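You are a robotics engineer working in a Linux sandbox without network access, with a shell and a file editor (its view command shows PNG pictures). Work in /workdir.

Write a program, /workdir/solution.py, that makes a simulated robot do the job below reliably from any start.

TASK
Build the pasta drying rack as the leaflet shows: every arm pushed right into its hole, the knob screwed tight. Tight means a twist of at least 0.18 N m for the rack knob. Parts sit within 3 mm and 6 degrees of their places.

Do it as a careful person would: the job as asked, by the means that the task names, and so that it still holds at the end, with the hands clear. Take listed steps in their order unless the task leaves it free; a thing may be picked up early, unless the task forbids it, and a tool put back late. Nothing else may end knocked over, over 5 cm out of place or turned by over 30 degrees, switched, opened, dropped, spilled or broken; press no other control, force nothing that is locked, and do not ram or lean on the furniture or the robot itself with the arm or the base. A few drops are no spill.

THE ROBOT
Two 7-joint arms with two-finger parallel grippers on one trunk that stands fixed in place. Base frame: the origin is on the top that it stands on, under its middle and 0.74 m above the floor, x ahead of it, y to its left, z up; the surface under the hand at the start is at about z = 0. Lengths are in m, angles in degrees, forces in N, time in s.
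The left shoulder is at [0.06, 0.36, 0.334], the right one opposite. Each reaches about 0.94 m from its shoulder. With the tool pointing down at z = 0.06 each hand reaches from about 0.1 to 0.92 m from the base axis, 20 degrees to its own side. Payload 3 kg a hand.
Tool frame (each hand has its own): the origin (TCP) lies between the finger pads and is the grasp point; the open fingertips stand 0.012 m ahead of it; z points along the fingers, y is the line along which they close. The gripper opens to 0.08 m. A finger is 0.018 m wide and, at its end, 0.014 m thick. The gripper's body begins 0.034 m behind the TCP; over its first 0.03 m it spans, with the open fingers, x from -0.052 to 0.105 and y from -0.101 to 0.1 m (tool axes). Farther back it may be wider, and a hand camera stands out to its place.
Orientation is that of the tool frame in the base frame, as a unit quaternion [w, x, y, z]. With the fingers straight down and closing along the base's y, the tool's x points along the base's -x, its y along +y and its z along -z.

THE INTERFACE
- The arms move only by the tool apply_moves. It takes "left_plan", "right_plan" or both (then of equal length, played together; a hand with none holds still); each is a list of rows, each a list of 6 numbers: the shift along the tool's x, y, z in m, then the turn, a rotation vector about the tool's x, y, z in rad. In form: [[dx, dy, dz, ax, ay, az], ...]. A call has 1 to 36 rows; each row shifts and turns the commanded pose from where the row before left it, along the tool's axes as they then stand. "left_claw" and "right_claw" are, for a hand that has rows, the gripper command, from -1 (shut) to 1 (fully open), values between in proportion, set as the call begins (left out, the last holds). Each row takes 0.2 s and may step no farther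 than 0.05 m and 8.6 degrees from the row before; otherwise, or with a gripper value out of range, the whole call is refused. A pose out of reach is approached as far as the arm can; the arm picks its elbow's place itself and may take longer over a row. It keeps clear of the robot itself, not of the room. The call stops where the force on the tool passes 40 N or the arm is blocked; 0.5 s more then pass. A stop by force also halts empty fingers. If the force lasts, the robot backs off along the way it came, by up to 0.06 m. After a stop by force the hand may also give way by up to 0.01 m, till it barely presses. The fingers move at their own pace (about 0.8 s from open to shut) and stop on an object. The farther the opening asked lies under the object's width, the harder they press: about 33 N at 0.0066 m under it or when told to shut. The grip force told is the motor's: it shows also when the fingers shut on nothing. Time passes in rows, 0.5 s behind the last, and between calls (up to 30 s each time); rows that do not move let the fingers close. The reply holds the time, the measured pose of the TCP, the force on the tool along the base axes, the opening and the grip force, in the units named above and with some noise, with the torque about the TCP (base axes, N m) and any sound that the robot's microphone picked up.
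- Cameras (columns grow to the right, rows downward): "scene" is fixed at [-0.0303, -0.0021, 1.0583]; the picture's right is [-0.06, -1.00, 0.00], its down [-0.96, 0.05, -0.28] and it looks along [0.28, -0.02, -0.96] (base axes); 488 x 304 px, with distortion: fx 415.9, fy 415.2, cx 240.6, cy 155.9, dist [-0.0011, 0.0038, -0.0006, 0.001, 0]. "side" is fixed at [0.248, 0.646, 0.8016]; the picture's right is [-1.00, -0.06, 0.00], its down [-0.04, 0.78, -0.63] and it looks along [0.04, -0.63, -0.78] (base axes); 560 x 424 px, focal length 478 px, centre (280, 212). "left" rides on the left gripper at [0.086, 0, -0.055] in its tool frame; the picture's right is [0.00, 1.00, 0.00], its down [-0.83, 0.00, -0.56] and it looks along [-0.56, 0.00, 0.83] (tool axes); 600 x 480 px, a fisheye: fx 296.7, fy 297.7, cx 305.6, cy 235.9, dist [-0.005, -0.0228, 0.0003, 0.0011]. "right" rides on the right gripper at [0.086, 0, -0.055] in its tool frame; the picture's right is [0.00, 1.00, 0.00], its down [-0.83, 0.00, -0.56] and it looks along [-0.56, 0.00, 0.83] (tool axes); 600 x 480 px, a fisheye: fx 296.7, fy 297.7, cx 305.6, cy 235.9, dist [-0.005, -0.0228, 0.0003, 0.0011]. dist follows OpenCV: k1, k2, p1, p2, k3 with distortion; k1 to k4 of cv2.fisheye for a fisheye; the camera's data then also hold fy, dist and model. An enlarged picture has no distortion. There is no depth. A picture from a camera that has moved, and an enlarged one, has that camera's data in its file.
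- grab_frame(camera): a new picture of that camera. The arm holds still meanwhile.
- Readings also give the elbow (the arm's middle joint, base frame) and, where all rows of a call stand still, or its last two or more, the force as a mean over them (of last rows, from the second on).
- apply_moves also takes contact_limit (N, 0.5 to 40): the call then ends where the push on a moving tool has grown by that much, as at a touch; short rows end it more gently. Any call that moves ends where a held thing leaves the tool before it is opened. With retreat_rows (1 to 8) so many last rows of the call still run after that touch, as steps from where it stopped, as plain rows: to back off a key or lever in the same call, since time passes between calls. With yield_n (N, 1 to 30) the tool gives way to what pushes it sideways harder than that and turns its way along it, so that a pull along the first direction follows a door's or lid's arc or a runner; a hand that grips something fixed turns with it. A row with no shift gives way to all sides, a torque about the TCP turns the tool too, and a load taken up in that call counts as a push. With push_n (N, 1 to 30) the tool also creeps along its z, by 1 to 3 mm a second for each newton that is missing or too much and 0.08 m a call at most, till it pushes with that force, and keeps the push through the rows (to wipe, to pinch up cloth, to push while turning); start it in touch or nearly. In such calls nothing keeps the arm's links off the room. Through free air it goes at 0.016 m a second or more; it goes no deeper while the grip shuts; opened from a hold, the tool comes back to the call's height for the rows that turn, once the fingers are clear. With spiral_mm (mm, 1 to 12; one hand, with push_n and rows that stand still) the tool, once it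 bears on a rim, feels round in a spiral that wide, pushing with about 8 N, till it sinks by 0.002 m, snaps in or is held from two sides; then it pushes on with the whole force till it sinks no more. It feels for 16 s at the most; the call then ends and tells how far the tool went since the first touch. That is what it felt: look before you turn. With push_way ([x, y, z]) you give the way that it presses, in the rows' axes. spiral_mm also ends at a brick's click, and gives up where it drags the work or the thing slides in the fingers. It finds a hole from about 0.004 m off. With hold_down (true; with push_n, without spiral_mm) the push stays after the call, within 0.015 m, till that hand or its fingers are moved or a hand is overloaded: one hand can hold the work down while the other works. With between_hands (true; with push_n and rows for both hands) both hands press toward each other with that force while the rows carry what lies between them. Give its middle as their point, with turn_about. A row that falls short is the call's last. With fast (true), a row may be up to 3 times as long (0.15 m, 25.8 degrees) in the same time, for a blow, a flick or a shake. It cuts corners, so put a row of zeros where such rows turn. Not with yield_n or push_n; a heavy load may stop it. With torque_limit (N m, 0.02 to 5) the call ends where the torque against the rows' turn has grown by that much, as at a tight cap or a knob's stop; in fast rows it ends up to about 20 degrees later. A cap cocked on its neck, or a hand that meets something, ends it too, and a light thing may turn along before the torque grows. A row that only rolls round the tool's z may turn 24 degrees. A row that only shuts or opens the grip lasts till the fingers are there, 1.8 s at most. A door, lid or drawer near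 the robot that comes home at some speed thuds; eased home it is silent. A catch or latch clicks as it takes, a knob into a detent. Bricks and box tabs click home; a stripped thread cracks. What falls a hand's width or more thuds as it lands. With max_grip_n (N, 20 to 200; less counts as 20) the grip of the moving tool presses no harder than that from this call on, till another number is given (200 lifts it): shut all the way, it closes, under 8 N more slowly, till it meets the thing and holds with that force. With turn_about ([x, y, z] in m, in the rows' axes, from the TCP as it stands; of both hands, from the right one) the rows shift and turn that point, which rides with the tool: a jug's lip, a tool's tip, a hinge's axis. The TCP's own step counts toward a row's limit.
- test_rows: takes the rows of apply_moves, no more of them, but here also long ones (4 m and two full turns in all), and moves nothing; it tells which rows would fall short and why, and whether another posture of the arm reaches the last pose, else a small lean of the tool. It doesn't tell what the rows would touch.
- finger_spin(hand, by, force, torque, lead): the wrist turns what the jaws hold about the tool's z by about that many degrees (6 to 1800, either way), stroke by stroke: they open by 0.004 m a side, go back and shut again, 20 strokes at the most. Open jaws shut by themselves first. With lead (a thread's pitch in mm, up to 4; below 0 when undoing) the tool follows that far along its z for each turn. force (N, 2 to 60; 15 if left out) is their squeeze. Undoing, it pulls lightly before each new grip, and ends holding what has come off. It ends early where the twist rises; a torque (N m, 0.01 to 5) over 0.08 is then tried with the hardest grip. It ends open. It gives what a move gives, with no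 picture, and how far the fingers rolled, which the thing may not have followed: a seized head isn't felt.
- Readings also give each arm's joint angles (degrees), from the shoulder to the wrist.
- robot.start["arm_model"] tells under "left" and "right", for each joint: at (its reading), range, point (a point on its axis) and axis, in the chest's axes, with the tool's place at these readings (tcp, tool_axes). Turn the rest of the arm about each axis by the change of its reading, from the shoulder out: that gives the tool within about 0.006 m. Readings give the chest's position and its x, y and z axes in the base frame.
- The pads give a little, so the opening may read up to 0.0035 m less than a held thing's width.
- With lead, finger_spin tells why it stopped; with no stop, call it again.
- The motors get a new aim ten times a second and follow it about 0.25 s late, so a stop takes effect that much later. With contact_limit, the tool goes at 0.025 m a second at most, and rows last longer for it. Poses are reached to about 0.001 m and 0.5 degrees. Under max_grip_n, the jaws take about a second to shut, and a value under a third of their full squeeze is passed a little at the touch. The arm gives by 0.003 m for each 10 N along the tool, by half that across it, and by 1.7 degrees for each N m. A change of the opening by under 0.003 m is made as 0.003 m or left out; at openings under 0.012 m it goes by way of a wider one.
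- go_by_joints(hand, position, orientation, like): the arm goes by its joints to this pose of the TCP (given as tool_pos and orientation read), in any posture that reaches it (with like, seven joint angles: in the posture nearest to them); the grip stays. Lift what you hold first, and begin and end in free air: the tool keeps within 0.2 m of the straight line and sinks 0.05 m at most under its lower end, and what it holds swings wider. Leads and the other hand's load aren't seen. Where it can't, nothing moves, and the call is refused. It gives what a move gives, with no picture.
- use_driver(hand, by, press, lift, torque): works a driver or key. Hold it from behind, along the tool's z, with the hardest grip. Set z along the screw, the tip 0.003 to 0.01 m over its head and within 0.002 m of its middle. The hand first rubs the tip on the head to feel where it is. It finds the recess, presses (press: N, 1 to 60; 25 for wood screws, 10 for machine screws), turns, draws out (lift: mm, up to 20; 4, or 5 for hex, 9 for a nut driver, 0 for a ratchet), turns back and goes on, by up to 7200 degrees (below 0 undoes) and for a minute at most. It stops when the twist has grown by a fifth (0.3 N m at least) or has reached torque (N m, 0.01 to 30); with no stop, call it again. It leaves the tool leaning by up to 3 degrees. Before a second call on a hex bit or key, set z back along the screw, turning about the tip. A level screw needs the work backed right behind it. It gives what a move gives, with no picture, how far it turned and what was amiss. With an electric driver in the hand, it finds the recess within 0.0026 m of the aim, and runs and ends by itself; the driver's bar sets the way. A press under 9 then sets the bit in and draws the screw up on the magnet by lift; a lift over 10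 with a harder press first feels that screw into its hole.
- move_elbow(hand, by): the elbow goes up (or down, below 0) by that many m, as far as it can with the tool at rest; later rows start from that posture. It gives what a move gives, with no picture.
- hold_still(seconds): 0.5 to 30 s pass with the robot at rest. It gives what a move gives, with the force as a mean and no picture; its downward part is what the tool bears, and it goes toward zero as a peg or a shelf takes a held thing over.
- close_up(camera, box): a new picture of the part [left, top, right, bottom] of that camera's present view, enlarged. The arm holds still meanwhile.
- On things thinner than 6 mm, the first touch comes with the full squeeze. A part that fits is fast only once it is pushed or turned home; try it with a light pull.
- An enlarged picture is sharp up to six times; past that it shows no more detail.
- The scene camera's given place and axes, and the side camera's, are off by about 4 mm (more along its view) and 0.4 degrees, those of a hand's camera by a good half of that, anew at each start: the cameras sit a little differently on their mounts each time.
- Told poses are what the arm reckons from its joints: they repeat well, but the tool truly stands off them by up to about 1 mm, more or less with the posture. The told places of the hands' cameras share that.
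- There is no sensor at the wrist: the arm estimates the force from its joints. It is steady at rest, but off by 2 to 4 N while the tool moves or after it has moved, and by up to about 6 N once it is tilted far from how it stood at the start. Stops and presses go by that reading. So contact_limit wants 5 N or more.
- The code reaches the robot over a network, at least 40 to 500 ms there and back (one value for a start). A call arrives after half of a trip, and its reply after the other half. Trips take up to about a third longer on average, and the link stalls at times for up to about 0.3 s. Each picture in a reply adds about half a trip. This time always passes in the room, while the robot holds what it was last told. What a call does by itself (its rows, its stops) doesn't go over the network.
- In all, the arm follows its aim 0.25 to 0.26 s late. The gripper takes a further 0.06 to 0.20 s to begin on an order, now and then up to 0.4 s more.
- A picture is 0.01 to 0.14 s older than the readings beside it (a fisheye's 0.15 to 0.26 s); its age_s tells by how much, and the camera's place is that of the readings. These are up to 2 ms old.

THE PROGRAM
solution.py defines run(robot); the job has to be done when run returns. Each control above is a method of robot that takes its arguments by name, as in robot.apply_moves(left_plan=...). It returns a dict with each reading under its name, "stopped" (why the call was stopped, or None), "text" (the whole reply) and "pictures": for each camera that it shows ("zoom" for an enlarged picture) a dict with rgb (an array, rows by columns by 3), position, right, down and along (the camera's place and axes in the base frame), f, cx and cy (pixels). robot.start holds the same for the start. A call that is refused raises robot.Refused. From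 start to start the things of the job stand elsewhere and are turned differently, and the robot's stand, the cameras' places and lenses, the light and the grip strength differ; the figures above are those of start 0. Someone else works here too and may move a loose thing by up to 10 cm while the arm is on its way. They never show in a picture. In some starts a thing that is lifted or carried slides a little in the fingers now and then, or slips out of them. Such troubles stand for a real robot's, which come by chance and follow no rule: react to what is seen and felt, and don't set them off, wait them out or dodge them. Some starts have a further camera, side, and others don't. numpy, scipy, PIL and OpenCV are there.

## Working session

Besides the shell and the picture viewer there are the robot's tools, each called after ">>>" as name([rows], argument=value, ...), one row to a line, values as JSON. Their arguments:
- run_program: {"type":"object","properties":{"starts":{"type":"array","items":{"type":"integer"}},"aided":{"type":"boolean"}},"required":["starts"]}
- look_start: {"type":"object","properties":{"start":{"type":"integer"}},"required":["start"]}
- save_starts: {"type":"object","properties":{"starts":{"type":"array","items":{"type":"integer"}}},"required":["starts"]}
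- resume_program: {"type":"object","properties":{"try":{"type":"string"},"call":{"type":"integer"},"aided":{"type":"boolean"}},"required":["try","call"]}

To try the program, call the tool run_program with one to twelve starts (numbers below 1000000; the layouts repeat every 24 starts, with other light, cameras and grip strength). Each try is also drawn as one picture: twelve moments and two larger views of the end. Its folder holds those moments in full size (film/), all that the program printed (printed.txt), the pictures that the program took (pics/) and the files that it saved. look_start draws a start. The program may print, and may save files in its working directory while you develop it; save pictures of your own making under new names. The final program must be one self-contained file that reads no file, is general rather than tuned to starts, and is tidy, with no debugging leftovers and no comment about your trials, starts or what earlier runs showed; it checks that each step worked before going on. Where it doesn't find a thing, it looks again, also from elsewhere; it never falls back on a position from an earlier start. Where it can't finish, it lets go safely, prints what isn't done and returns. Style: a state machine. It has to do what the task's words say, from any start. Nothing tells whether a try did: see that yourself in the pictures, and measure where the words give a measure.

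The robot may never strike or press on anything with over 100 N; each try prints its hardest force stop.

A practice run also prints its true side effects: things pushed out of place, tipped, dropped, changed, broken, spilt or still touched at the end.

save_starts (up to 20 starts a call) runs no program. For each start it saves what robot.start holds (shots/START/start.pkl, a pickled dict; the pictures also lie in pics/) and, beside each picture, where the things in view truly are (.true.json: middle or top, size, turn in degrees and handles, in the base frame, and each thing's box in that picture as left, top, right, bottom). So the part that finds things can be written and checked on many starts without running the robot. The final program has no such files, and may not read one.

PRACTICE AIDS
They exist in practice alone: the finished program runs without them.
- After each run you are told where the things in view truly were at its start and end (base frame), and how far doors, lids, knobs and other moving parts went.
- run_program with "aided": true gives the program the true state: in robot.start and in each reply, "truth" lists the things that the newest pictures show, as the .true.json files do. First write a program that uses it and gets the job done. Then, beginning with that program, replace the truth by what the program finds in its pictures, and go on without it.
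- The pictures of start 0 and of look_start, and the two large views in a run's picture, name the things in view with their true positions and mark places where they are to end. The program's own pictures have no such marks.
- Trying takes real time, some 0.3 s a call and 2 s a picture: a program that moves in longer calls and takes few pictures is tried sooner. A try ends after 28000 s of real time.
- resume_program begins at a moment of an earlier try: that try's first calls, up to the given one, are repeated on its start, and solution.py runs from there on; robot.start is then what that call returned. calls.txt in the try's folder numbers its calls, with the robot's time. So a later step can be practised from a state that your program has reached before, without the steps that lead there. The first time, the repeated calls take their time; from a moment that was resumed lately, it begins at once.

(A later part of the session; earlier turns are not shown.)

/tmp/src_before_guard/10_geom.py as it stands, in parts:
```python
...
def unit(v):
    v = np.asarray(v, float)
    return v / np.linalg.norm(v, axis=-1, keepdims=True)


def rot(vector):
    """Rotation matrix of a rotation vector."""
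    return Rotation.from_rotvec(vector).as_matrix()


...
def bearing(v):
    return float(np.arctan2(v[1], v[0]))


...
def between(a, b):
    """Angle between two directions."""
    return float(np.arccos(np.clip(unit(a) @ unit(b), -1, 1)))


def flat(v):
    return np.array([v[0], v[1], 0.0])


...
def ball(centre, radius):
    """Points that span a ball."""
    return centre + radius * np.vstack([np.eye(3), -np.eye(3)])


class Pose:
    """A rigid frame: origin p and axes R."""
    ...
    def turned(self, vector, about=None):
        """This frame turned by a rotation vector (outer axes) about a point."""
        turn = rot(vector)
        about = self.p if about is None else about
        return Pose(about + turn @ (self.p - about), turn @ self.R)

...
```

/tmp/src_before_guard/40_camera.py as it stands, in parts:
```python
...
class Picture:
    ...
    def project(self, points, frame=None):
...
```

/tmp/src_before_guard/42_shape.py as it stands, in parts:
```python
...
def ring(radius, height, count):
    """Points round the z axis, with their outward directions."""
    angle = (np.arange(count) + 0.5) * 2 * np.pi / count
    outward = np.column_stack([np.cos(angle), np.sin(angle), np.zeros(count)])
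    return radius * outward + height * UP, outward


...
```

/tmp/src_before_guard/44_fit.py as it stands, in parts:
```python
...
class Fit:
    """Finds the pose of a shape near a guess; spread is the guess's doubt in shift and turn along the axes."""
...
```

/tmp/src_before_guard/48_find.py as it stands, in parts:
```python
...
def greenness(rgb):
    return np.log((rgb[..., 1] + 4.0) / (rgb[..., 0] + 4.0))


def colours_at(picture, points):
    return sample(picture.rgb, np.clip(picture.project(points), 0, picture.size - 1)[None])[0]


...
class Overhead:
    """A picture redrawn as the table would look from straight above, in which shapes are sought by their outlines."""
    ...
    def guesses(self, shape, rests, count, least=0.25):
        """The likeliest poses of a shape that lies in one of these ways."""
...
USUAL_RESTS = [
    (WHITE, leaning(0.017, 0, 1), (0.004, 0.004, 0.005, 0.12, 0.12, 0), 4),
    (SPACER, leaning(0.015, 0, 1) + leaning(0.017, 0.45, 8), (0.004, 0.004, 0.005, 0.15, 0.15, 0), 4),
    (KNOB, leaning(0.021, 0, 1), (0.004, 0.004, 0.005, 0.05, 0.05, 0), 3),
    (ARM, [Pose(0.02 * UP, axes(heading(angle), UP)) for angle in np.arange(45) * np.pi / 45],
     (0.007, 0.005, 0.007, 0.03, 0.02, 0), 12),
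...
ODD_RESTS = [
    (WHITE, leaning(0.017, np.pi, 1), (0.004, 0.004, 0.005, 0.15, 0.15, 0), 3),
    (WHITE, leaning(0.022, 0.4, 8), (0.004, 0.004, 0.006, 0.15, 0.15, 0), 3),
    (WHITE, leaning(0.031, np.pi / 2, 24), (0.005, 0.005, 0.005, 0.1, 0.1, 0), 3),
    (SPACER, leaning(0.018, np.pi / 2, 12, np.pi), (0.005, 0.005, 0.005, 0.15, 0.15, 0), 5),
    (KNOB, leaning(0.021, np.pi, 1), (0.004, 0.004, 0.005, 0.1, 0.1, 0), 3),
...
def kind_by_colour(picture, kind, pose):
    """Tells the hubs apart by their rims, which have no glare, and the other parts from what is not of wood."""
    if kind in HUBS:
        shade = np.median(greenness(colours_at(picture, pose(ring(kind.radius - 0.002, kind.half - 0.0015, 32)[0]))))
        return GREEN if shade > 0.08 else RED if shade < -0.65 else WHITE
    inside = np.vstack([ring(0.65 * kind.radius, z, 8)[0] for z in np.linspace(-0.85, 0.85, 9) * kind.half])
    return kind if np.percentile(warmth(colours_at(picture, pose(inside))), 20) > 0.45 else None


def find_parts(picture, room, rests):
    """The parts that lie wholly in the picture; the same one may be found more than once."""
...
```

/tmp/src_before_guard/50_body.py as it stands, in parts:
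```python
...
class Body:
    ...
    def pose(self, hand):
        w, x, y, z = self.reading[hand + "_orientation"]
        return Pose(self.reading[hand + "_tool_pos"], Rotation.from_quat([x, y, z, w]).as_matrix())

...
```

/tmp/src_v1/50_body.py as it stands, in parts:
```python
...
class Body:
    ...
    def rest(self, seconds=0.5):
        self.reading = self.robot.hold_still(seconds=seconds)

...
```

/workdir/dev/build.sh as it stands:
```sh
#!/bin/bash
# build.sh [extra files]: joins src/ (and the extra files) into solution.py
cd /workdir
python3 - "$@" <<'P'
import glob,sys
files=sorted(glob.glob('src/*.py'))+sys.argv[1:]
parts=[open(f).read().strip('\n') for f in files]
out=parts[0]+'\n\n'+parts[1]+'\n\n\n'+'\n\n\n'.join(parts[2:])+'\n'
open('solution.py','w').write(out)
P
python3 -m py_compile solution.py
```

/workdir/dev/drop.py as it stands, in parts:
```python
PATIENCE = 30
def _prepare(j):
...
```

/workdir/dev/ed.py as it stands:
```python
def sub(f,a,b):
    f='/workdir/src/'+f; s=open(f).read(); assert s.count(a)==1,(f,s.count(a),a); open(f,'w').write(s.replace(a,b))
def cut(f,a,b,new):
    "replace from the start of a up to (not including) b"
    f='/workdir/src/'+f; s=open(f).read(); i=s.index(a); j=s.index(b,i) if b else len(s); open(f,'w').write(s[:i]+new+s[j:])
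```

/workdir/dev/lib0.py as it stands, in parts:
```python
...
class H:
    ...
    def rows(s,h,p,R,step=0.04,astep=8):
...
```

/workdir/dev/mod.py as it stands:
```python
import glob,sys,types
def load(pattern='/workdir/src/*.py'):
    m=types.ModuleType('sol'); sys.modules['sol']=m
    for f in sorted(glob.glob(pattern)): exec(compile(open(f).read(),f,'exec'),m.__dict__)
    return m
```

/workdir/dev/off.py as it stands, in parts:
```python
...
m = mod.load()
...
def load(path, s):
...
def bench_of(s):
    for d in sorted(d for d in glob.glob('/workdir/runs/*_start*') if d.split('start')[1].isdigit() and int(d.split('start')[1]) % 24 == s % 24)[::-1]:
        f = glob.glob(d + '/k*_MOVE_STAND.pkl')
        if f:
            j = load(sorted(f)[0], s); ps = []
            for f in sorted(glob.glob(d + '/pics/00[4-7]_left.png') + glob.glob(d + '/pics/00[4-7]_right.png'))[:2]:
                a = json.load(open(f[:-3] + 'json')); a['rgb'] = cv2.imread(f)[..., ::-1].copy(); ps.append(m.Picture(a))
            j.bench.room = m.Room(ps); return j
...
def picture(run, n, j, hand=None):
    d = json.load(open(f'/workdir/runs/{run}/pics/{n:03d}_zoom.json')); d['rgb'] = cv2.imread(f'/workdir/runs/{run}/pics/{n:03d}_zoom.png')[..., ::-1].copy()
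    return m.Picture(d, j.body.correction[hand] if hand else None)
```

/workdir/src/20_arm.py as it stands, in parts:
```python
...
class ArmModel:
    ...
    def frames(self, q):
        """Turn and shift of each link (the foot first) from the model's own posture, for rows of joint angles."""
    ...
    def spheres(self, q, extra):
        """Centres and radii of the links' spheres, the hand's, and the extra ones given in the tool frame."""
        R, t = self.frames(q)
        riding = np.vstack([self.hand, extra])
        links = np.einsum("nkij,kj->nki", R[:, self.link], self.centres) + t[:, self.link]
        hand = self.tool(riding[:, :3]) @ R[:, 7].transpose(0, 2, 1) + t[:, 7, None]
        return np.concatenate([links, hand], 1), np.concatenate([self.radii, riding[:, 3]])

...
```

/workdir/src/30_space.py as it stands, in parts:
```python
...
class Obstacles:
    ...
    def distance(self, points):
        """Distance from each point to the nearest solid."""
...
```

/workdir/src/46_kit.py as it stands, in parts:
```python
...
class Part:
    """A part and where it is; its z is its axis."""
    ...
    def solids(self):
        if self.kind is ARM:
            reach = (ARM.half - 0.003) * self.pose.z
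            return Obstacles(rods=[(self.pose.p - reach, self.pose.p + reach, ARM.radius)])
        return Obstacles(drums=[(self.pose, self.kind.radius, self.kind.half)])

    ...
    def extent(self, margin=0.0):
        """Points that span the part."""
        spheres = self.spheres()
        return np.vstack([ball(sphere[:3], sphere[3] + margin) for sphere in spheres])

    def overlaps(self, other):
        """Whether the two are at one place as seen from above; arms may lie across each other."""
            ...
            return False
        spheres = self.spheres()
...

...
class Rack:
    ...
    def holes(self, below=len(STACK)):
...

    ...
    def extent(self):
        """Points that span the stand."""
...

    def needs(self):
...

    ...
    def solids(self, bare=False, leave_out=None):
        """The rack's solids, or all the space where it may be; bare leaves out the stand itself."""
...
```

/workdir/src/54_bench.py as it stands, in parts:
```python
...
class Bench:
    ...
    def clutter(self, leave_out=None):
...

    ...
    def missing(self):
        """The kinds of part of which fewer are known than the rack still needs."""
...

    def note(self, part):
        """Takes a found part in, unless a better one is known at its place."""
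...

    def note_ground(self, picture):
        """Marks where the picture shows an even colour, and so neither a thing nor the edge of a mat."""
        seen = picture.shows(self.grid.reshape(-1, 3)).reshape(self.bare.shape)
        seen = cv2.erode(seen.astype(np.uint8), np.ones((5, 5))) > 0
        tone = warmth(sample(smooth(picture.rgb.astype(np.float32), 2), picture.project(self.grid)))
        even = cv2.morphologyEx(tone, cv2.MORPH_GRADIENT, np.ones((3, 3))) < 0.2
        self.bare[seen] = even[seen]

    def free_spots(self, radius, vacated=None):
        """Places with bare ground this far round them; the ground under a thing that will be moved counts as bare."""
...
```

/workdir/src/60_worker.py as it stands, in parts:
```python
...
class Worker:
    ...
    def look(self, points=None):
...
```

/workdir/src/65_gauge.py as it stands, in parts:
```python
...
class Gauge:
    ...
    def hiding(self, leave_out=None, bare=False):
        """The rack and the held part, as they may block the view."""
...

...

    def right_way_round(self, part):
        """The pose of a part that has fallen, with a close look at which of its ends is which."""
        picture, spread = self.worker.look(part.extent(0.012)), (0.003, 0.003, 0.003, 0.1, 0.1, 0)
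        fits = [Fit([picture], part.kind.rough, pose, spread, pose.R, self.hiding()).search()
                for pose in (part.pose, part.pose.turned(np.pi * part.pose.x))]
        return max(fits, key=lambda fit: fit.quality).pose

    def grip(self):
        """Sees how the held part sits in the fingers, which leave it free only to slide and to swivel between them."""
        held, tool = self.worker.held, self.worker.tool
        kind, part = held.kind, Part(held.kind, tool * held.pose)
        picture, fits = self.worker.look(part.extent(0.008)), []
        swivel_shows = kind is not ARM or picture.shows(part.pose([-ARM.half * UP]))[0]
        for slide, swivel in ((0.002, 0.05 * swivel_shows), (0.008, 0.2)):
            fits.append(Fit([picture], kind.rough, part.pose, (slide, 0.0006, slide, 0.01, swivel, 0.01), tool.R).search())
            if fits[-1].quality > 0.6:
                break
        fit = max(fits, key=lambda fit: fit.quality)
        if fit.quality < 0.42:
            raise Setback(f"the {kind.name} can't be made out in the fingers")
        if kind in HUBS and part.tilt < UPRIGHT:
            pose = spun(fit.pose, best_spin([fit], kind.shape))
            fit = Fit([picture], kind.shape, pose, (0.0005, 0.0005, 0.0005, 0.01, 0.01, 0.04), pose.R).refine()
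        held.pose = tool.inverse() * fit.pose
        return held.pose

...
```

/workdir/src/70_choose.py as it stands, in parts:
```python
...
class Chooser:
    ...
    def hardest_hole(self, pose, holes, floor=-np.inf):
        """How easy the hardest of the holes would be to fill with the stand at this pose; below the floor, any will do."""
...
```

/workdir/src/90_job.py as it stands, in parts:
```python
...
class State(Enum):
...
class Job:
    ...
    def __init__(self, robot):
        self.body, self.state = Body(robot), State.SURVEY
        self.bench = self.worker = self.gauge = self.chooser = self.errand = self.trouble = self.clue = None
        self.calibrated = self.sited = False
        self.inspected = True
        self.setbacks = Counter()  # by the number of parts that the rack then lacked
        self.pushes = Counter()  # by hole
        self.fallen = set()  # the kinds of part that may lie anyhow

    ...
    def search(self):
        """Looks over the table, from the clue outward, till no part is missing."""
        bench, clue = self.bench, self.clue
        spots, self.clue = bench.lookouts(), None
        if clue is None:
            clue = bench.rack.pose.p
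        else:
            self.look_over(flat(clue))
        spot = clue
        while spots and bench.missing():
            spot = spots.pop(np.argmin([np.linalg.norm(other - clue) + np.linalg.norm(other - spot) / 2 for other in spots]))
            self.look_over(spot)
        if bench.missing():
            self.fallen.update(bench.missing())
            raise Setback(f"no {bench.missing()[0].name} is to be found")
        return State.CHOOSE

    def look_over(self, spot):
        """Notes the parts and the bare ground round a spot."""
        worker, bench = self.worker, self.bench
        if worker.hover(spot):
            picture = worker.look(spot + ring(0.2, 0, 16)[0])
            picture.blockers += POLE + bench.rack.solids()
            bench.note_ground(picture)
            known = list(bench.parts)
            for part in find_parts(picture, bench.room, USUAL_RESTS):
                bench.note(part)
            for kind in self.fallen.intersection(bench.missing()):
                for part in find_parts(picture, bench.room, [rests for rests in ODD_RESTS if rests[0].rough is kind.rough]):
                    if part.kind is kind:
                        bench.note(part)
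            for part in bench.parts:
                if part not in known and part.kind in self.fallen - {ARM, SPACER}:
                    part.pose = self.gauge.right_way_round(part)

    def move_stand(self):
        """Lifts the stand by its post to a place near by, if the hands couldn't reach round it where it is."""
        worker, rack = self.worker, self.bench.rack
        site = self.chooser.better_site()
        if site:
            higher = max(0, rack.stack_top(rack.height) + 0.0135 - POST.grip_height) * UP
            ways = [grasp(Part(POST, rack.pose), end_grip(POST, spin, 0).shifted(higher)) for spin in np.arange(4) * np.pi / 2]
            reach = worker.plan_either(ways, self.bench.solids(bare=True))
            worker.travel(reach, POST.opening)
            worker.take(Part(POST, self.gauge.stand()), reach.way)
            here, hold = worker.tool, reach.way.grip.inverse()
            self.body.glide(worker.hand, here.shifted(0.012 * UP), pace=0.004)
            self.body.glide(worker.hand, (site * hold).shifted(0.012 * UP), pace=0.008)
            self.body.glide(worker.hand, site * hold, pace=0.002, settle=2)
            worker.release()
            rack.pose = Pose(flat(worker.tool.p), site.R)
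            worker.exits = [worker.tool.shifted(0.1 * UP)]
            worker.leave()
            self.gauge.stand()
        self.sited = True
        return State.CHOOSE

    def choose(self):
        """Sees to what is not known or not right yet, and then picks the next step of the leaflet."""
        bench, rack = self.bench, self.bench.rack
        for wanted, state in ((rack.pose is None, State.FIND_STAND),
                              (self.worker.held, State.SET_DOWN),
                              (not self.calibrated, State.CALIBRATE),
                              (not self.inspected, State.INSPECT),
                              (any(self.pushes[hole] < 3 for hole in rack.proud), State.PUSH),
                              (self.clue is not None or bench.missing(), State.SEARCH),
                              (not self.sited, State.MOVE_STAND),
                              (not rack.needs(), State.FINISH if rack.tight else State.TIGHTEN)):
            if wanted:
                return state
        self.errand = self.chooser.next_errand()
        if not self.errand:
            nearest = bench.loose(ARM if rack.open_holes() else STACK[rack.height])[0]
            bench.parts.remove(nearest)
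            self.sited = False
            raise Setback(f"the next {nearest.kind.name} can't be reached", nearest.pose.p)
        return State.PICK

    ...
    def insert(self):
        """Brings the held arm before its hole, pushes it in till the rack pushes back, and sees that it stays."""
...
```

View /workdir/dev/v.png

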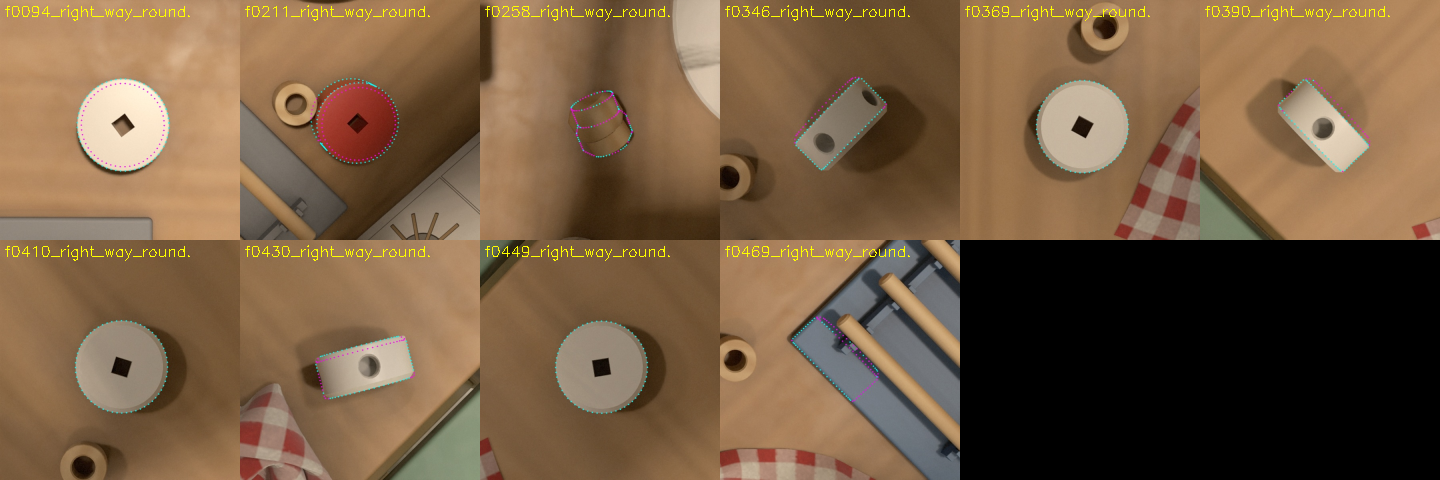

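```bash
cd /workdir && cat > /tmp/rw.py <<'P'
import re,glob
for d in sorted(glob.glob('/workdir/runs/042_start*')):
    L=open(d+'/log.txt').read().split('\n'); rows=[]
    for i,l in enumerate(L):
        g=re.search(r'  round (\w+)( hub)? .* tilt (\d+) \[[^\]]*\] (.*)',l)
        if g:
            q=[re.search(r' q([\d.]+)',x).group(1) for x in L[i-2:i]]; t=re.search(r"'tilt': (\d+)",g.group(4))
            rows.append((t.group(1) if t else '-', g.group(1)[:3], g.group(3), *q))
    print(d[-6:]); 
    for t in sorted({r[0] for r in rows}): print('  true',t,' '.join(f'{r[1]}{r[2]}:{r[3]}/{r[4]}' for r in rows if r[0]==t))
P
python3 /tmp/rw.py; dev/build.sh; cat > /tmp/miss.py <<'P'
import sys; sys.path.insert(0,'/workdir/dev')
from off import *
run,s,kind,where,first=sys.argv[1],int(sys.argv[2]),getattr(m,sys.argv[3]),np.array(eval(sys.argv[4])),int(sys.argv[5])
j=load(sorted(glob.glob(f'/workdir/runs/{run}/k*_CHOOSE.pkl'))[-1],s); ims=[]
for f in sorted(glob.glob(f'/workdir/runs/{run}/pics/*_zoom.json')):
    n=int(f.split('/')[-1].split('_')[0])
    if n<first: continue
    p=picture(run,n,j)
    if p.frame.p[2]<0.33 or p.rgb.shape[0]/json.load(open(f))['f']<0.6 or not p.frames(m.ball(where,0.04)).all() or m.unit(p.frame.p-where)[2]<0.62: continue
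    o=m.Overhead(p,j.bench.room); out=[]
    for k,poses,spread,count in m.USUAL_RESTS+m.ODD_RESTS:
        if k.rough is kind.rough:
            for rank,(score,g) in enumerate(o.guesses(k.rough,poses,12,0.1)):
                if np.linalg.norm((g.p-where)[:2])<0.02:
                    fit=m.Fit([p],k.rough,g,spread,g.R).search(480); c=m.kind_by_colour(p,k,fit.pose)
                    out.append(f't{np.degrees(m.between(g.z,m.UP)):.0f} #{rank} s{score:.2f} q{fit.quality:.2f} seen{fit.seen:.2f} {c and c.name[:3]} d{np.linalg.norm(fit.pose.p-where)*1e3:.0f}')
    print(n,round(m.unit(p.frame.p-where)[2],2),' | '.join(out),flush=True)
    u,v=p.project(where[None])[0].astype(int); ims.append(cv2.resize(cv2.getRectSubPix(p.rgb,(200,200),(int(u),int(v))),(240,240)))
    if len(ims)>=5: break
cv2.imwrite(f'/workdir/dev/v{s}.png',np.hstack(ims)[...,::-1])
P
./py /tmp/miss.py 042_start4 4 GREEN '(0.569,0.324,0.029)' 45; ./py /tmp/miss.py 042_start1 1 RED '(0.427,-0.092,0.013)' 40;  ./py /tmp/miss.py 042_start5 5 WHITE '(0.512,0.415,0.029)' 70; ./py -c "
import cv2,numpy as np
ims=[cv2.imread(f'/workdir/dev/v{s}.png') for s in (4,1,5)]
cv2.imwrite('/workdir/dev/v.png',np.vstack([np.pad(i,((0,0),(0,1200-i.shape[1]),(0,0))) for i in ims if i is not None]))"
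```

```text
start1
  true - whi177:1.00/0.55 red177:0.83/0.61 kno76:0.82/0.33 whi86:0.41/0.47
  true 0 whi178:0.93/1.00 whi178:0.85/1.00 whi177:0.83/1.00
  true 90 whi90:0.96/0.71 whi91:0.91/0.68 whi90:0.84/0.58
start4
  true - gre87:0.56/0.53 gre76:0.57/0.50 kno76:0.80/0.45 gre76:0.56/0.51 gre83:0.52/0.48 gre97:0.55/0.55 gre93:0.53/0.55 gre86:0.62/0.43 gre83:0.48/0.44 gre85:0.71/0.62
  true 180 whi179:0.98/0.53 red178:0.98/0.58
start5
  true - kno0:0.95/0.62 whi82:0.36/0.50 whi91:0.46/0.48
  true 180 whi177:1.00/0.54
  true 90 red90:0.86/0.65
start6
  true - kno80:0.90/0.34 whi81:0.39/0.44 whi90:0.38/0.37
  true 0 gre177:0.83/0.98 gre179:0.99/0.99 gre178:0.98/0.99 gre177:0.96/0.99 gre178:0.86/0.98 gre0:0.79/0.40 gre179:0.95/0.98 whi178:0.84/0.99 whi179:0.86/0.97 gre178:0.99/0.99 gre177:0.99/0.99 whi180:0.87/0.98 gre177:0.82/0.94 gre180:0.92/0.97 gre178:0.99/0.99 gre177:0.97/0.98 gre178:0.73/0.92 gre178:0.78/0.95 gre179:0.93/0.78 gre178:0.76/0.93 gre177:0.99/0.99 gre178:0.85/0.94 gre177:0.99/1.00 gre1:1.00/1.00
  true 180 whi177:1.00/0.54 gre179:0.98/0.57
  true 90 red90:0.90/0.51 gre90:0.86/0.64 gre90:0.91/0.69 gre90:0.82/0.59 gre90:0.89/0.66 gre90:0.91/0.67 whi90:0.86/0.63 gre90:0.92/0.73 gre90:0.95/0.69 gre90:0.81/0.60 gre90:0.88/0.64 gre90:0.90/0.68 gre89:0.76/0.58 gre90:0.95/0.72 gre90:0.95/0.73 gre90:0.94/0.71 gre90:0.95/0.70 gre90:0.95/0.71 gre90:0.94/0.69 whi90:0.96/0.70
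1051 0.98 t0 #5 s0.25 q0.17 seen1.00 whi d14 | t180 #6 s0.30 q0.20 seen1.00 whi d22 | t23 #1 s0.34 q0.20 seen1.00 whi d7
1139 0.98 t0 #11 s0.24 q0.17 seen1.00 whi d20 | t23 #1 s0.33 q0.21 seen1.00 whi d8
1226 0.98 t0 #9 s0.24 q0.22 seen1.00 whi d18 | t180 #4 s0.31 q0.09 seen1.00 whi d20 | t23 #1 s0.35 q0.28 seen1.00 whi d10
1307 0.98 t0 #1 s0.29 q0.20 seen1.00 whi d13 | t180 #1 s0.44 q0.39 seen1.00 whi d13 | t23 #1 s0.39 q0.31 seen1.00 whi d7
1417 0.98 t180 #10 s0.29 q0.25 seen1.00 whi d18 | t180 #11 s0.28 q0.25 seen1.00 whi d13 | t23 #1 s0.34 q0.22 seen1.00 whi d8
55 0.96 
59 0.99 
63 0.93 t0 #1 s0.33 q0.26 seen1.00 whi d21 | t180 #2 s0.33 q0.23 seen0.95 whi d17
110 0.85 
142 0.85 t0 #0 s0.61 q0.62 seen1.00 red d3 | t180 #0 s0.87 q0.80 seen1.00 red d3 | t23 #0 s0.58 q0.63 seen1.00 red d4
275 1.0 t0 #0 s0.29 q0.18 seen1.00 whi d17 | t180 #0 s0.41 q0.33 seen1.00 whi d14 | t23 #0 s0.32 q0.32 seen1.00 whi d18 | t23 #1 s0.32 q0.35 seen1.00 whi d10 | t90 #6 s0.58 q0.78 seen1.00 whi d4
287 0.98 t0 #0 s0.31 q0.27 seen1.00 whi d14 | t180 #0 s0.38 q0.28 seen1.00 whi d11 | t180 #9 s0.27 q0.19 seen1.00 whi d19 | t23 #0 s0.35 q0.30 seen1.00 whi d6 | t90 #6 s0.58 q0.84 seen1.00 whi d4
```

View /workdir/dev/v.png

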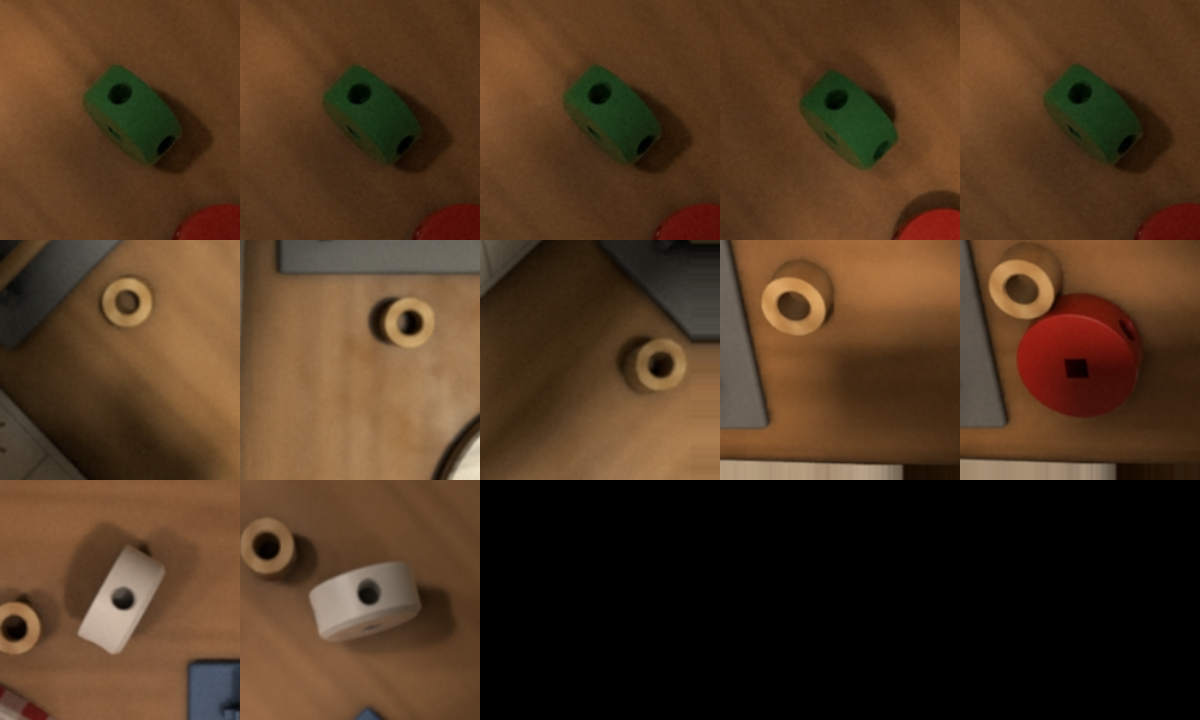

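```bash
cd /workdir && cat > /tmp/miss2.py <<'P'
import sys; sys.path.insert(0,'/workdir/dev')
from off import *
import time
for run,s,ns,where in (('042_start4',4,(1051,1307),(0.569,0.324,0.029)),('042_start5',5,(275,287),(0.512,0.415,0.029))):
  j=load(sorted(glob.glob(f'/workdir/runs/{run}/k*_CHOOSE.pkl'))[-1],s); where=np.array(where)
  for n in ns:
    p=picture(run,n,j); o=m.Overhead(p,j.bench.room); k,poses,spread,count=m.ODD_RESTS[2]
    t=time.time(); G=o.guesses(k.rough,poses,60,0.1); t=time.time()-t; cl=j.bench.clutter()
    print(n,f'{t:.1f}s',' '.join(f"{'*' if np.linalg.norm((g.p-where)[:2])<0.03 else ''}{sc:.2f}{'k' if cl.distance(g.p)<0.03 else ''}" for sc,g in G))
    for sc,g in G:
        if np.linalg.norm((g.p-where)[:2])<0.03:
            t=time.time(); fit=m.Fit([p],k.rough,g,spread,g.R).search(480); print('   ',(g.p-where).round(3),f'q{fit.quality:.2f}',(fit.pose.p-where).round(3),f'{time.time()-t:.2f}s')
    cv2.imwrite(f'/tmp/o{n}.png',np.clip(o.rgb,0,255).astype(np.uint8)[...,::-1])
P
./py /tmp/miss2.py; cp /tmp/o1051.png dev/v.png
```

```text
1051 0.9s 0.72k 0.70k 0.70k 0.64k 0.63 0.62k 0.62k 0.61 0.60 0.59k 0.58 0.57k 0.56k 0.55 0.54k 0.54k 0.54k 0.53 0.53k 0.51k 0.50k 0.50 0.50k 0.50k 0.49k 0.49k 0.49 0.49k 0.48k 0.48k 0.48 0.48k 0.47 0.45 *0.43 0.42k 0.41 0.40k 0.40k 0.40 0.40 0.40 0.39k 0.39k 0.39k 0.39 0.39k 0.38 0.38 0.38 0.38 0.38 0.37 0.36 0.36 0.36 0.36 0.35k 0.35 0.35k
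    [ 0.004 -0.003  0.002] q0.67 [ 0.005 -0.003  0.004] 0.08s
1307 0.8s 0.72k 0.68k 0.67k 0.67k 0.67k 0.66k 0.61 0.61 0.61k 0.60 0.60k 0.59 0.58k 0.57k 0.57k 0.55 0.55 0.54 0.54 0.54 0.53k 0.53k 0.53k 0.52 0.52k 0.52 0.52 0.52k 0.51 *0.51 0.50k 0.49k 0.49k 0.48k 0.48k 0.46k 0.45k 0.44k 0.44 0.44k 0.43k 0.43 0.41k 0.41k 0.39 0.38 0.37 0.37 0.37 0.36 0.36 0.36 0.36k 0.36 0.36 0.36k 0.36k 0.35 0.35 0.35
    [ 0.003 -0.003  0.002] q0.65 [ 0.004 -0.004 -0.001] 0.09s
275 0.5s 0.70k 0.67k 0.66k 0.65k 0.64k 0.59k *0.58 0.56k 0.56k 0.56k 0.52k 0.52 0.48 0.47k 0.47 0.47k 0.46 0.46k 0.46k 0.46k 0.46 0.45 0.45 0.45k 0.44k 0.44k 0.44k 0.42k 0.40 0.39 0.37k 0.37k 0.36 0.36 0.35k 0.35 0.35 0.35k 0.34 0.34k 0.34k 0.34k 0.33k 0.33 0.33 0.33 0.33 0.32 0.32 0.32 0.32 0.31 0.31k 0.31 0.31 0.31k 0.31 0.31 0.31 0.31k
    [-0.    -0.001  0.002] q0.78 [-0.    -0.001 -0.004] 0.08s
287 0.8s 0.70k 0.66k 0.62k 0.61k 0.60k 0.59k *0.58 0.58k 0.56k 0.56k 0.55k 0.55k 0.55k 0.54k 0.54k 0.54k 0.54k 0.52k 0.52k 0.51k 0.50k 0.49k 0.49k 0.48k 0.47k 0.47k 0.47k 0.47k 0.46k 0.46k 0.46k 0.45k 0.45k 0.45k 0.44k 0.43 0.43k 0.42 0.42 0.41 0.41k 0.40k 0.40 0.39 0.39k 0.39 0.38k 0.37k 0.37 0.37 0.37 0.37k 0.37 0.37k *0.37 0.37k 0.36 0.36k 0.36k 0.36k
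    [0.002 0.    0.002] q0.84 [ 0.001 -0.003 -0.002] 0.09s
    [ 0.004 -0.027  0.002] q0.29 [ 0.004 -0.027  0.002] 0.02s
```

View /workdir/dev/v.png

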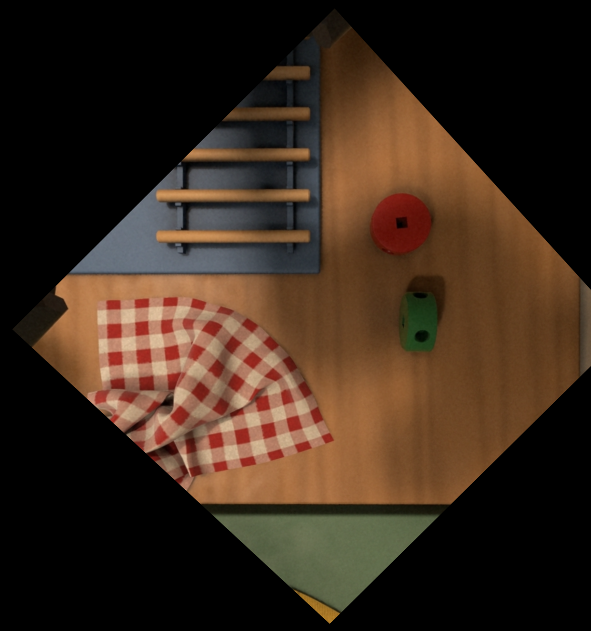

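```bash
cd /workdir && ./py - <<'P'
from ed import *
cut('90_job.py','''            known = list(bench.parts)
''','''    def move_stand(self):''','''            for part in find_parts(picture, bench.room, USUAL_RESTS):
                if part.kind not in self.fallen:
                    bench.note(part)
            for kind in self.fallen.intersection(bench.missing()):
                confirmed = filter(None, map(self.gauge.close_look, find_fallen(picture, bench, kind)[:4]))
                for part in sorted(confirmed, key=lambda part: -part.quality):
                    if kind in bench.missing():
                        bench.note(part)

''')
cut('65_gauge.py','''    def right_way_round(self, part):''','''    def grip(self):''','''    def close_look(self, part):
        """The part as an enlarged picture shows it, with its ends told apart, if that bears it out."""
        kind, picture = part.kind, self.worker.look(part.extent(0.012))
        swing = 0.003 / max(kind.radius, kind.half)
        fits = [Fit([picture], kind.rough, pose, (0.003, 0.003, 0.004, swing, swing, 0), pose.R, self.hiding()).search()
                for pose in (part.pose, part.pose.turned(np.pi * part.pose.x))]
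        # From below a part shows only some of the edges that it shows from above, so that view has to fit far better.
        fit = max(fits, key=lambda fit: fit.quality * (0.76 if fit.pose.z[2] < -0.8 else 1))
        return Part(kind, fit.pose, fit.quality) if fit.quality > 0.7 and kind_by_colour(picture, kind, fit.pose) is kind else None

''')
sub('90_job.py','''        else:
            self.look_over(flat(clue))
''','''        else:
            bench.doubt(clue)
            self.look_over(flat(clue))
''')
sub('54_bench.py','''    def note_ground(self, picture):''','''    def doubt(self, spot):
        """Lets any new find take the place of the parts round a spot, as they may have been knocked."""
        for part in self.parts:
            if np.linalg.norm(flat(part.pose.p - spot)) < 0.12:
                part.quality = 0.0

    def note_ground(self, picture):''')
sub('48_find.py','(0.005, 0.005, 0.005, 0.1, 0.1, 0), 3)','(0.005, 0.005, 0.005, 0.1, 0.1, 0), 40)')
sub('48_find.py','np.pi), (0.005, 0.005, 0.005, 0.15, 0.15, 0), 5)','np.pi), (0.005, 0.005, 0.005, 0.15, 0.15, 0), 30)')
sub('48_find.py','(0.005, 0.005, 0.005, 0.15, 0.15, 0), 5)','(0.005, 0.005, 0.005, 0.15, 0.15, 0), 30)')
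open('/workdir/src/48_find.py','a').write('''

def find_fallen(picture, bench, kind):
    """What may be a part of this kind lying anyhow, away from the known parts; the likeliest first."""
    rests, parts = [rest for rest in USUAL_RESTS + ODD_RESTS if rest[0].rough is kind.rough], []
    for part in sorted(find_parts(picture, bench.room, rests), key=lambda part: -part.quality):
        if part.kind is kind and not any(part.overlaps(other) for other in bench.parts + parts):
            parts.append(part)
    return parts
''')
sub('90_job.py','''        bench, rack = self.bench, self.bench.rack
        for wanted, state in ((rack.pose is None, State.FIND_STAND),
''','''        bench, rack = self.bench, self.bench.rack
        self.choices[len(rack.needs())] += 1
        for wanted, state in ((self.choices[len(rack.needs())] > 6 * PATIENCE, State.FINISH),
                              (rack.pose is None, State.FIND_STAND),
''')
sub('90_job.py','''        self.setbacks = Counter()  # by the number''','''        self.setbacks, self.choices = Counter(), Counter()  # by the number''')
P
grep -n "def move_stand" -B22 src/90_job.py | head -40; sed -i 's/^_wrap(Gauge, .right_way_round.*/_wrap(Gauge, "close_look", lambda g, a, out: _say("  close", a[0].kind.name, out and (_mm(out.pose.p), round(np.degrees(out.tilt)), [(t["name"], t["tilt"]) for t in _truth[0] if np.linalg.norm(np.array(t["centre"]) - out.pose.p) < 0.02])))/; s/^PATIENCE = 30/PATIENCE = 10/' dev/drop.py; dev/build.sh; cat > /tmp/miss3.py <<'P'
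import sys; sys.path.insert(0,'/workdir/dev')
from off import *
import time
for run,s,ns,kind,where in (('042_start4',4,(1051,1139,1307),m.GREEN,(0.569,0.324,0.029)),('042_start5',5,(275,287),m.WHITE,(0.512,0.415,0.029))):
  j=load(sorted(glob.glob(f'/workdir/runs/{run}/k*_CHOOSE.pkl'))[-1],s); where=np.array(where)
  j.bench.parts=[p for p in j.bench.parts if p.kind is not kind]
  for n in ns:
    p=picture(run,n,j); t=time.time(); P=m.find_fallen(p,j.bench,kind)
    print(n,f'{time.time()-t:.1f}s',[(np.linalg.norm(q.pose.p-where).round(3),round(q.quality,2)) for q in P])
P
./py /tmp/miss3.py
```

```text
99-            self.look_over(spot)
100-        if bench.missing():
101-            self.fallen.update(bench.missing())
102-            raise Setback(f"no {bench.missing()[0].name} is to be found")
103-        return State.CHOOSE
104-
105-    def look_over(self, spot):
106-        """Notes the parts and the bare ground round a spot."""
107-        worker, bench = self.worker, self.bench
108-        if worker.hover(spot):
109-            picture = worker.look(spot + ring(0.2, 0, 16)[0])
110-            picture.blockers += POLE + bench.rack.solids()
111-            bench.note_ground(picture)
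112-            for part in find_parts(picture, bench.room, USUAL_RESTS):
113-                if part.kind not in self.fallen:
114-                    bench.note(part)
115-            for kind in self.fallen.intersection(bench.missing()):
116-                confirmed = filter(None, map(self.gauge.close_look, find_fallen(picture, bench, kind)[:4]))
117-                for part in sorted(confirmed, key=lambda part: -part.quality):
118-                    if kind in bench.missing():
119-                        bench.note(part)
120-
121:    def move_stand(self):
1051 2.4s [(np.float64(0.179), np.float32(0.87))]
1139 2.5s []
1307 2.4s [(np.float64(0.006), np.float32(0.9))]
275 1.9s [(np.float64(0.004), np.float32(1.07)), (np.float64(0.123), np.float32(0.88))]
287 2.3s [(np.float64(0.004), np.float32(1.13)), (np.float64(0.129), np.float32(1.07)), (np.float64(0.235), np.float32(1.05))]
```

```bash
cd /workdir && ./py - <<'P'
from ed import *
sub('48_find.py','''        shade = np.median(greenness(colours_at(picture, pose(ring(kind.radius - 0.002, kind.half - 0.0015, 32)[0]))))
''','''        rim = ring(kind.radius - 0.002, (kind.half - 0.0015) * pose.z[2], 32)[0]
        shade = np.median(greenness(colours_at(picture, pose(rim))))
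''')
P
dev/build.sh; ./py /tmp/miss3.py; (timeout 550 ./py dev/sim.py 0 3 9 10 19 > /tmp/s1.txt 2>&1 &  timeout 550 ./py dev/sim.py 0 23 20 21 22 > /tmp/s2.txt 2>&1; wait); cat /tmp/s1.txt /tmp/s2.txt
```

```text
1051 2.6s [(np.float64(0.158), np.float32(1.03)), (np.float64(0.007), np.float32(0.89))]
1139 2.5s [(np.float64(0.159), np.float32(1.07)), (np.float64(0.007), np.float32(0.91))]
1307 2.4s [(np.float64(0.006), np.float32(0.9))]
275 1.8s [(np.float64(0.004), np.float32(1.07))]
287 2.5s [(np.float64(0.004), np.float32(1.13))]
3 OK 53s stage whi[0.19,0.41]l>[0.48 0.52]tilt10; stage kno[,0.25,-0.3,]l>[0.51 0.41] | low [(-0.58, 'take whi[0.19,0.41]l'), (-0.39, 'take red[0.06,0.22]r'), (-0.11, 'set whi[0.19,0.41]l')]
9 OK 63s stage spa[,0.29,-0.17]l>[0.5  0.47]; stage kno[,0.22,-0.44]r>[ 0.48 -0.52] | low [(0.18, 'take kno[,0.22,-0.44]r'), (0.21, 'take arm[,0.39,-0.43]r'), (0.22, 'take arm[,0.39,-0.27]l')]
10 OK 48s stage spa[,0.23,-0.17]l>[0.5  0.48]; stage kno[,0.25,-0.41]r>[ 0.51 -0.35] | low [(0.03, 'take kno[,0.25,-0.41]r'), (0.28, 'ins(0, 3)'), (0.3, 'ins(2, 1)')]
19 OK 57s stage kno[,0.23,-0.43]r>[ 0.48 -0.53] | low [(0.21, 'take kno[,0.23,-0.43]r'), (0.28, 'take spa[,0.25,-0.23]l'), (0.41, 'take arm[,0.4,,-0.39]r')]
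23 FAIL 25s stage spa[,0.25,-0.4,]r>[ 0.42 -0.64]; stage kno[,0.23,-0.52]r>[ 0.46 -0.6 ]; NONE h1 f2; NONE h1 f2; NONE h1 f2 | low [(-0.24, 'take arm[,0.39,-0.45]r'), (-0.08, 'take spa[,0.25,-0.4,]r'), (0.33, 'take arm[,0.39,-0.33]l')]
20 OK 48s stage spa[,0.24,-0.27]l>[0.51 0.36]; stage spa[,0.26,-0.37]l>[0.5  0.48]; stage kno[,0.27,-0.53]r>[ 0.42 -0.64] | low [(0.11, 'take spa[,0.26,-0.37]l'), (0.17, 'ins(2, 2)'), (0.21, 'take gre[0.13,0.03]r')]
21 OK 59s stand [ 0.312 -0.127]->[ 0.336 -0.113]; stage spa[,0.28,-0.26]l>[0.51 0.37]; stage kno[,0.22,-0.51]r>[ 0.45 -0.59] | low [(0.17, 'ins(2, 2)'), (0.23, 'take gre[0.13,0.03]r'), (0.32, 'take arm[,0.39,-0.36]r')]
22 OK 54s stand [ 0.224 -0.052]->[ 0.256 -0.04 ]; stage spa[,0.39,-0.16]l>[0.5  0.47]; stage red[0.05,0.14]r>[ 0.48 -0.52]; stage kno[,0.26,-0.42]r>[ 0.53 -0.36] | low [(0.05, 'ins(0, 3)'), (0.09, 'take kno[,0.26,-0.42]r'), (0.18, 'take red[0.05,0.14]r')]
```

```bash
cd /workdir && cat > /tmp/l23.py <<'P'
import sys; sys.path.insert(0,'/workdir/dev')
from off import *
s=int(sys.argv[1]); j=bench_of(s); b,c=j.bench,j.chooser; here=b.rack.pose
print('here',here.p.round(3),np.degrees(m.bearing(here.x)).round(),c.hardest_hole(here,b.rack.holes()), b.room.front,b.room.right,b.room.leaflet.p.round(3))
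spots=b.free_spots(m.BASE_RADIUS+0.006,b.rack.solids())
passing=b.clutter().distance(np.linspace(here.p,spots,8)[1:]+m.BASE_HEIGHT*m.UP).min(0)
im=np.repeat((b.bare*120+40).astype(np.uint8)[...,None],3,2); im=cv2.resize(im,None,fx=3,fy=3,interpolation=cv2.INTER_NEAREST)
px=lambda p:(int((p[0]-b.grid[0,0,0])/b.PITCH*3),int((p[1]-b.grid[0,0,1])/b.PITCH*3))
for p in b.parts:
    for q in p.spheres(): cv2.circle(im,px(q),int(q[3]/b.PITCH*3),(0,160,255),-1)
cv2.circle(im,px(here.p),int(m.BASE_RADIUS/b.PITCH*3),(255,255,0),1)
for sp,g in zip(spots,passing): cv2.circle(im,px(sp),2,(0,255,0) if g>m.BASE_RADIUS+0.002 else (0,0,255),-1)
cv2.imwrite('/workdir/dev/v.png',im[::-1,::-1].transpose(1,0,2).copy())
for p in [(0.33,-0.13),(0.30,-0.13),(0.33,-0.1),(0.33,-0.16)]:
    print(p,[round(float(c.hardest_hole(m.Pose((*p,0),m.rot(a*m.UP)@here.R),b.rack.holes())),2) for a in (0,np.radians(15))])
P
./py /tmp/l23.py 23
```

```text
here [ 0.234 -0.162 -0.   ] -8.0 -2.0 0.7450000000000003 -0.7800000000000004 [ 0.579 -0.166  0.134]
(0.33, -0.13) [-0.3, -0.33]
(0.3, -0.13) [-0.39, -0.41]
(0.33, -0.1) [0.5, 0.22]
(0.33, -0.16) [-0.39, -0.4]
```

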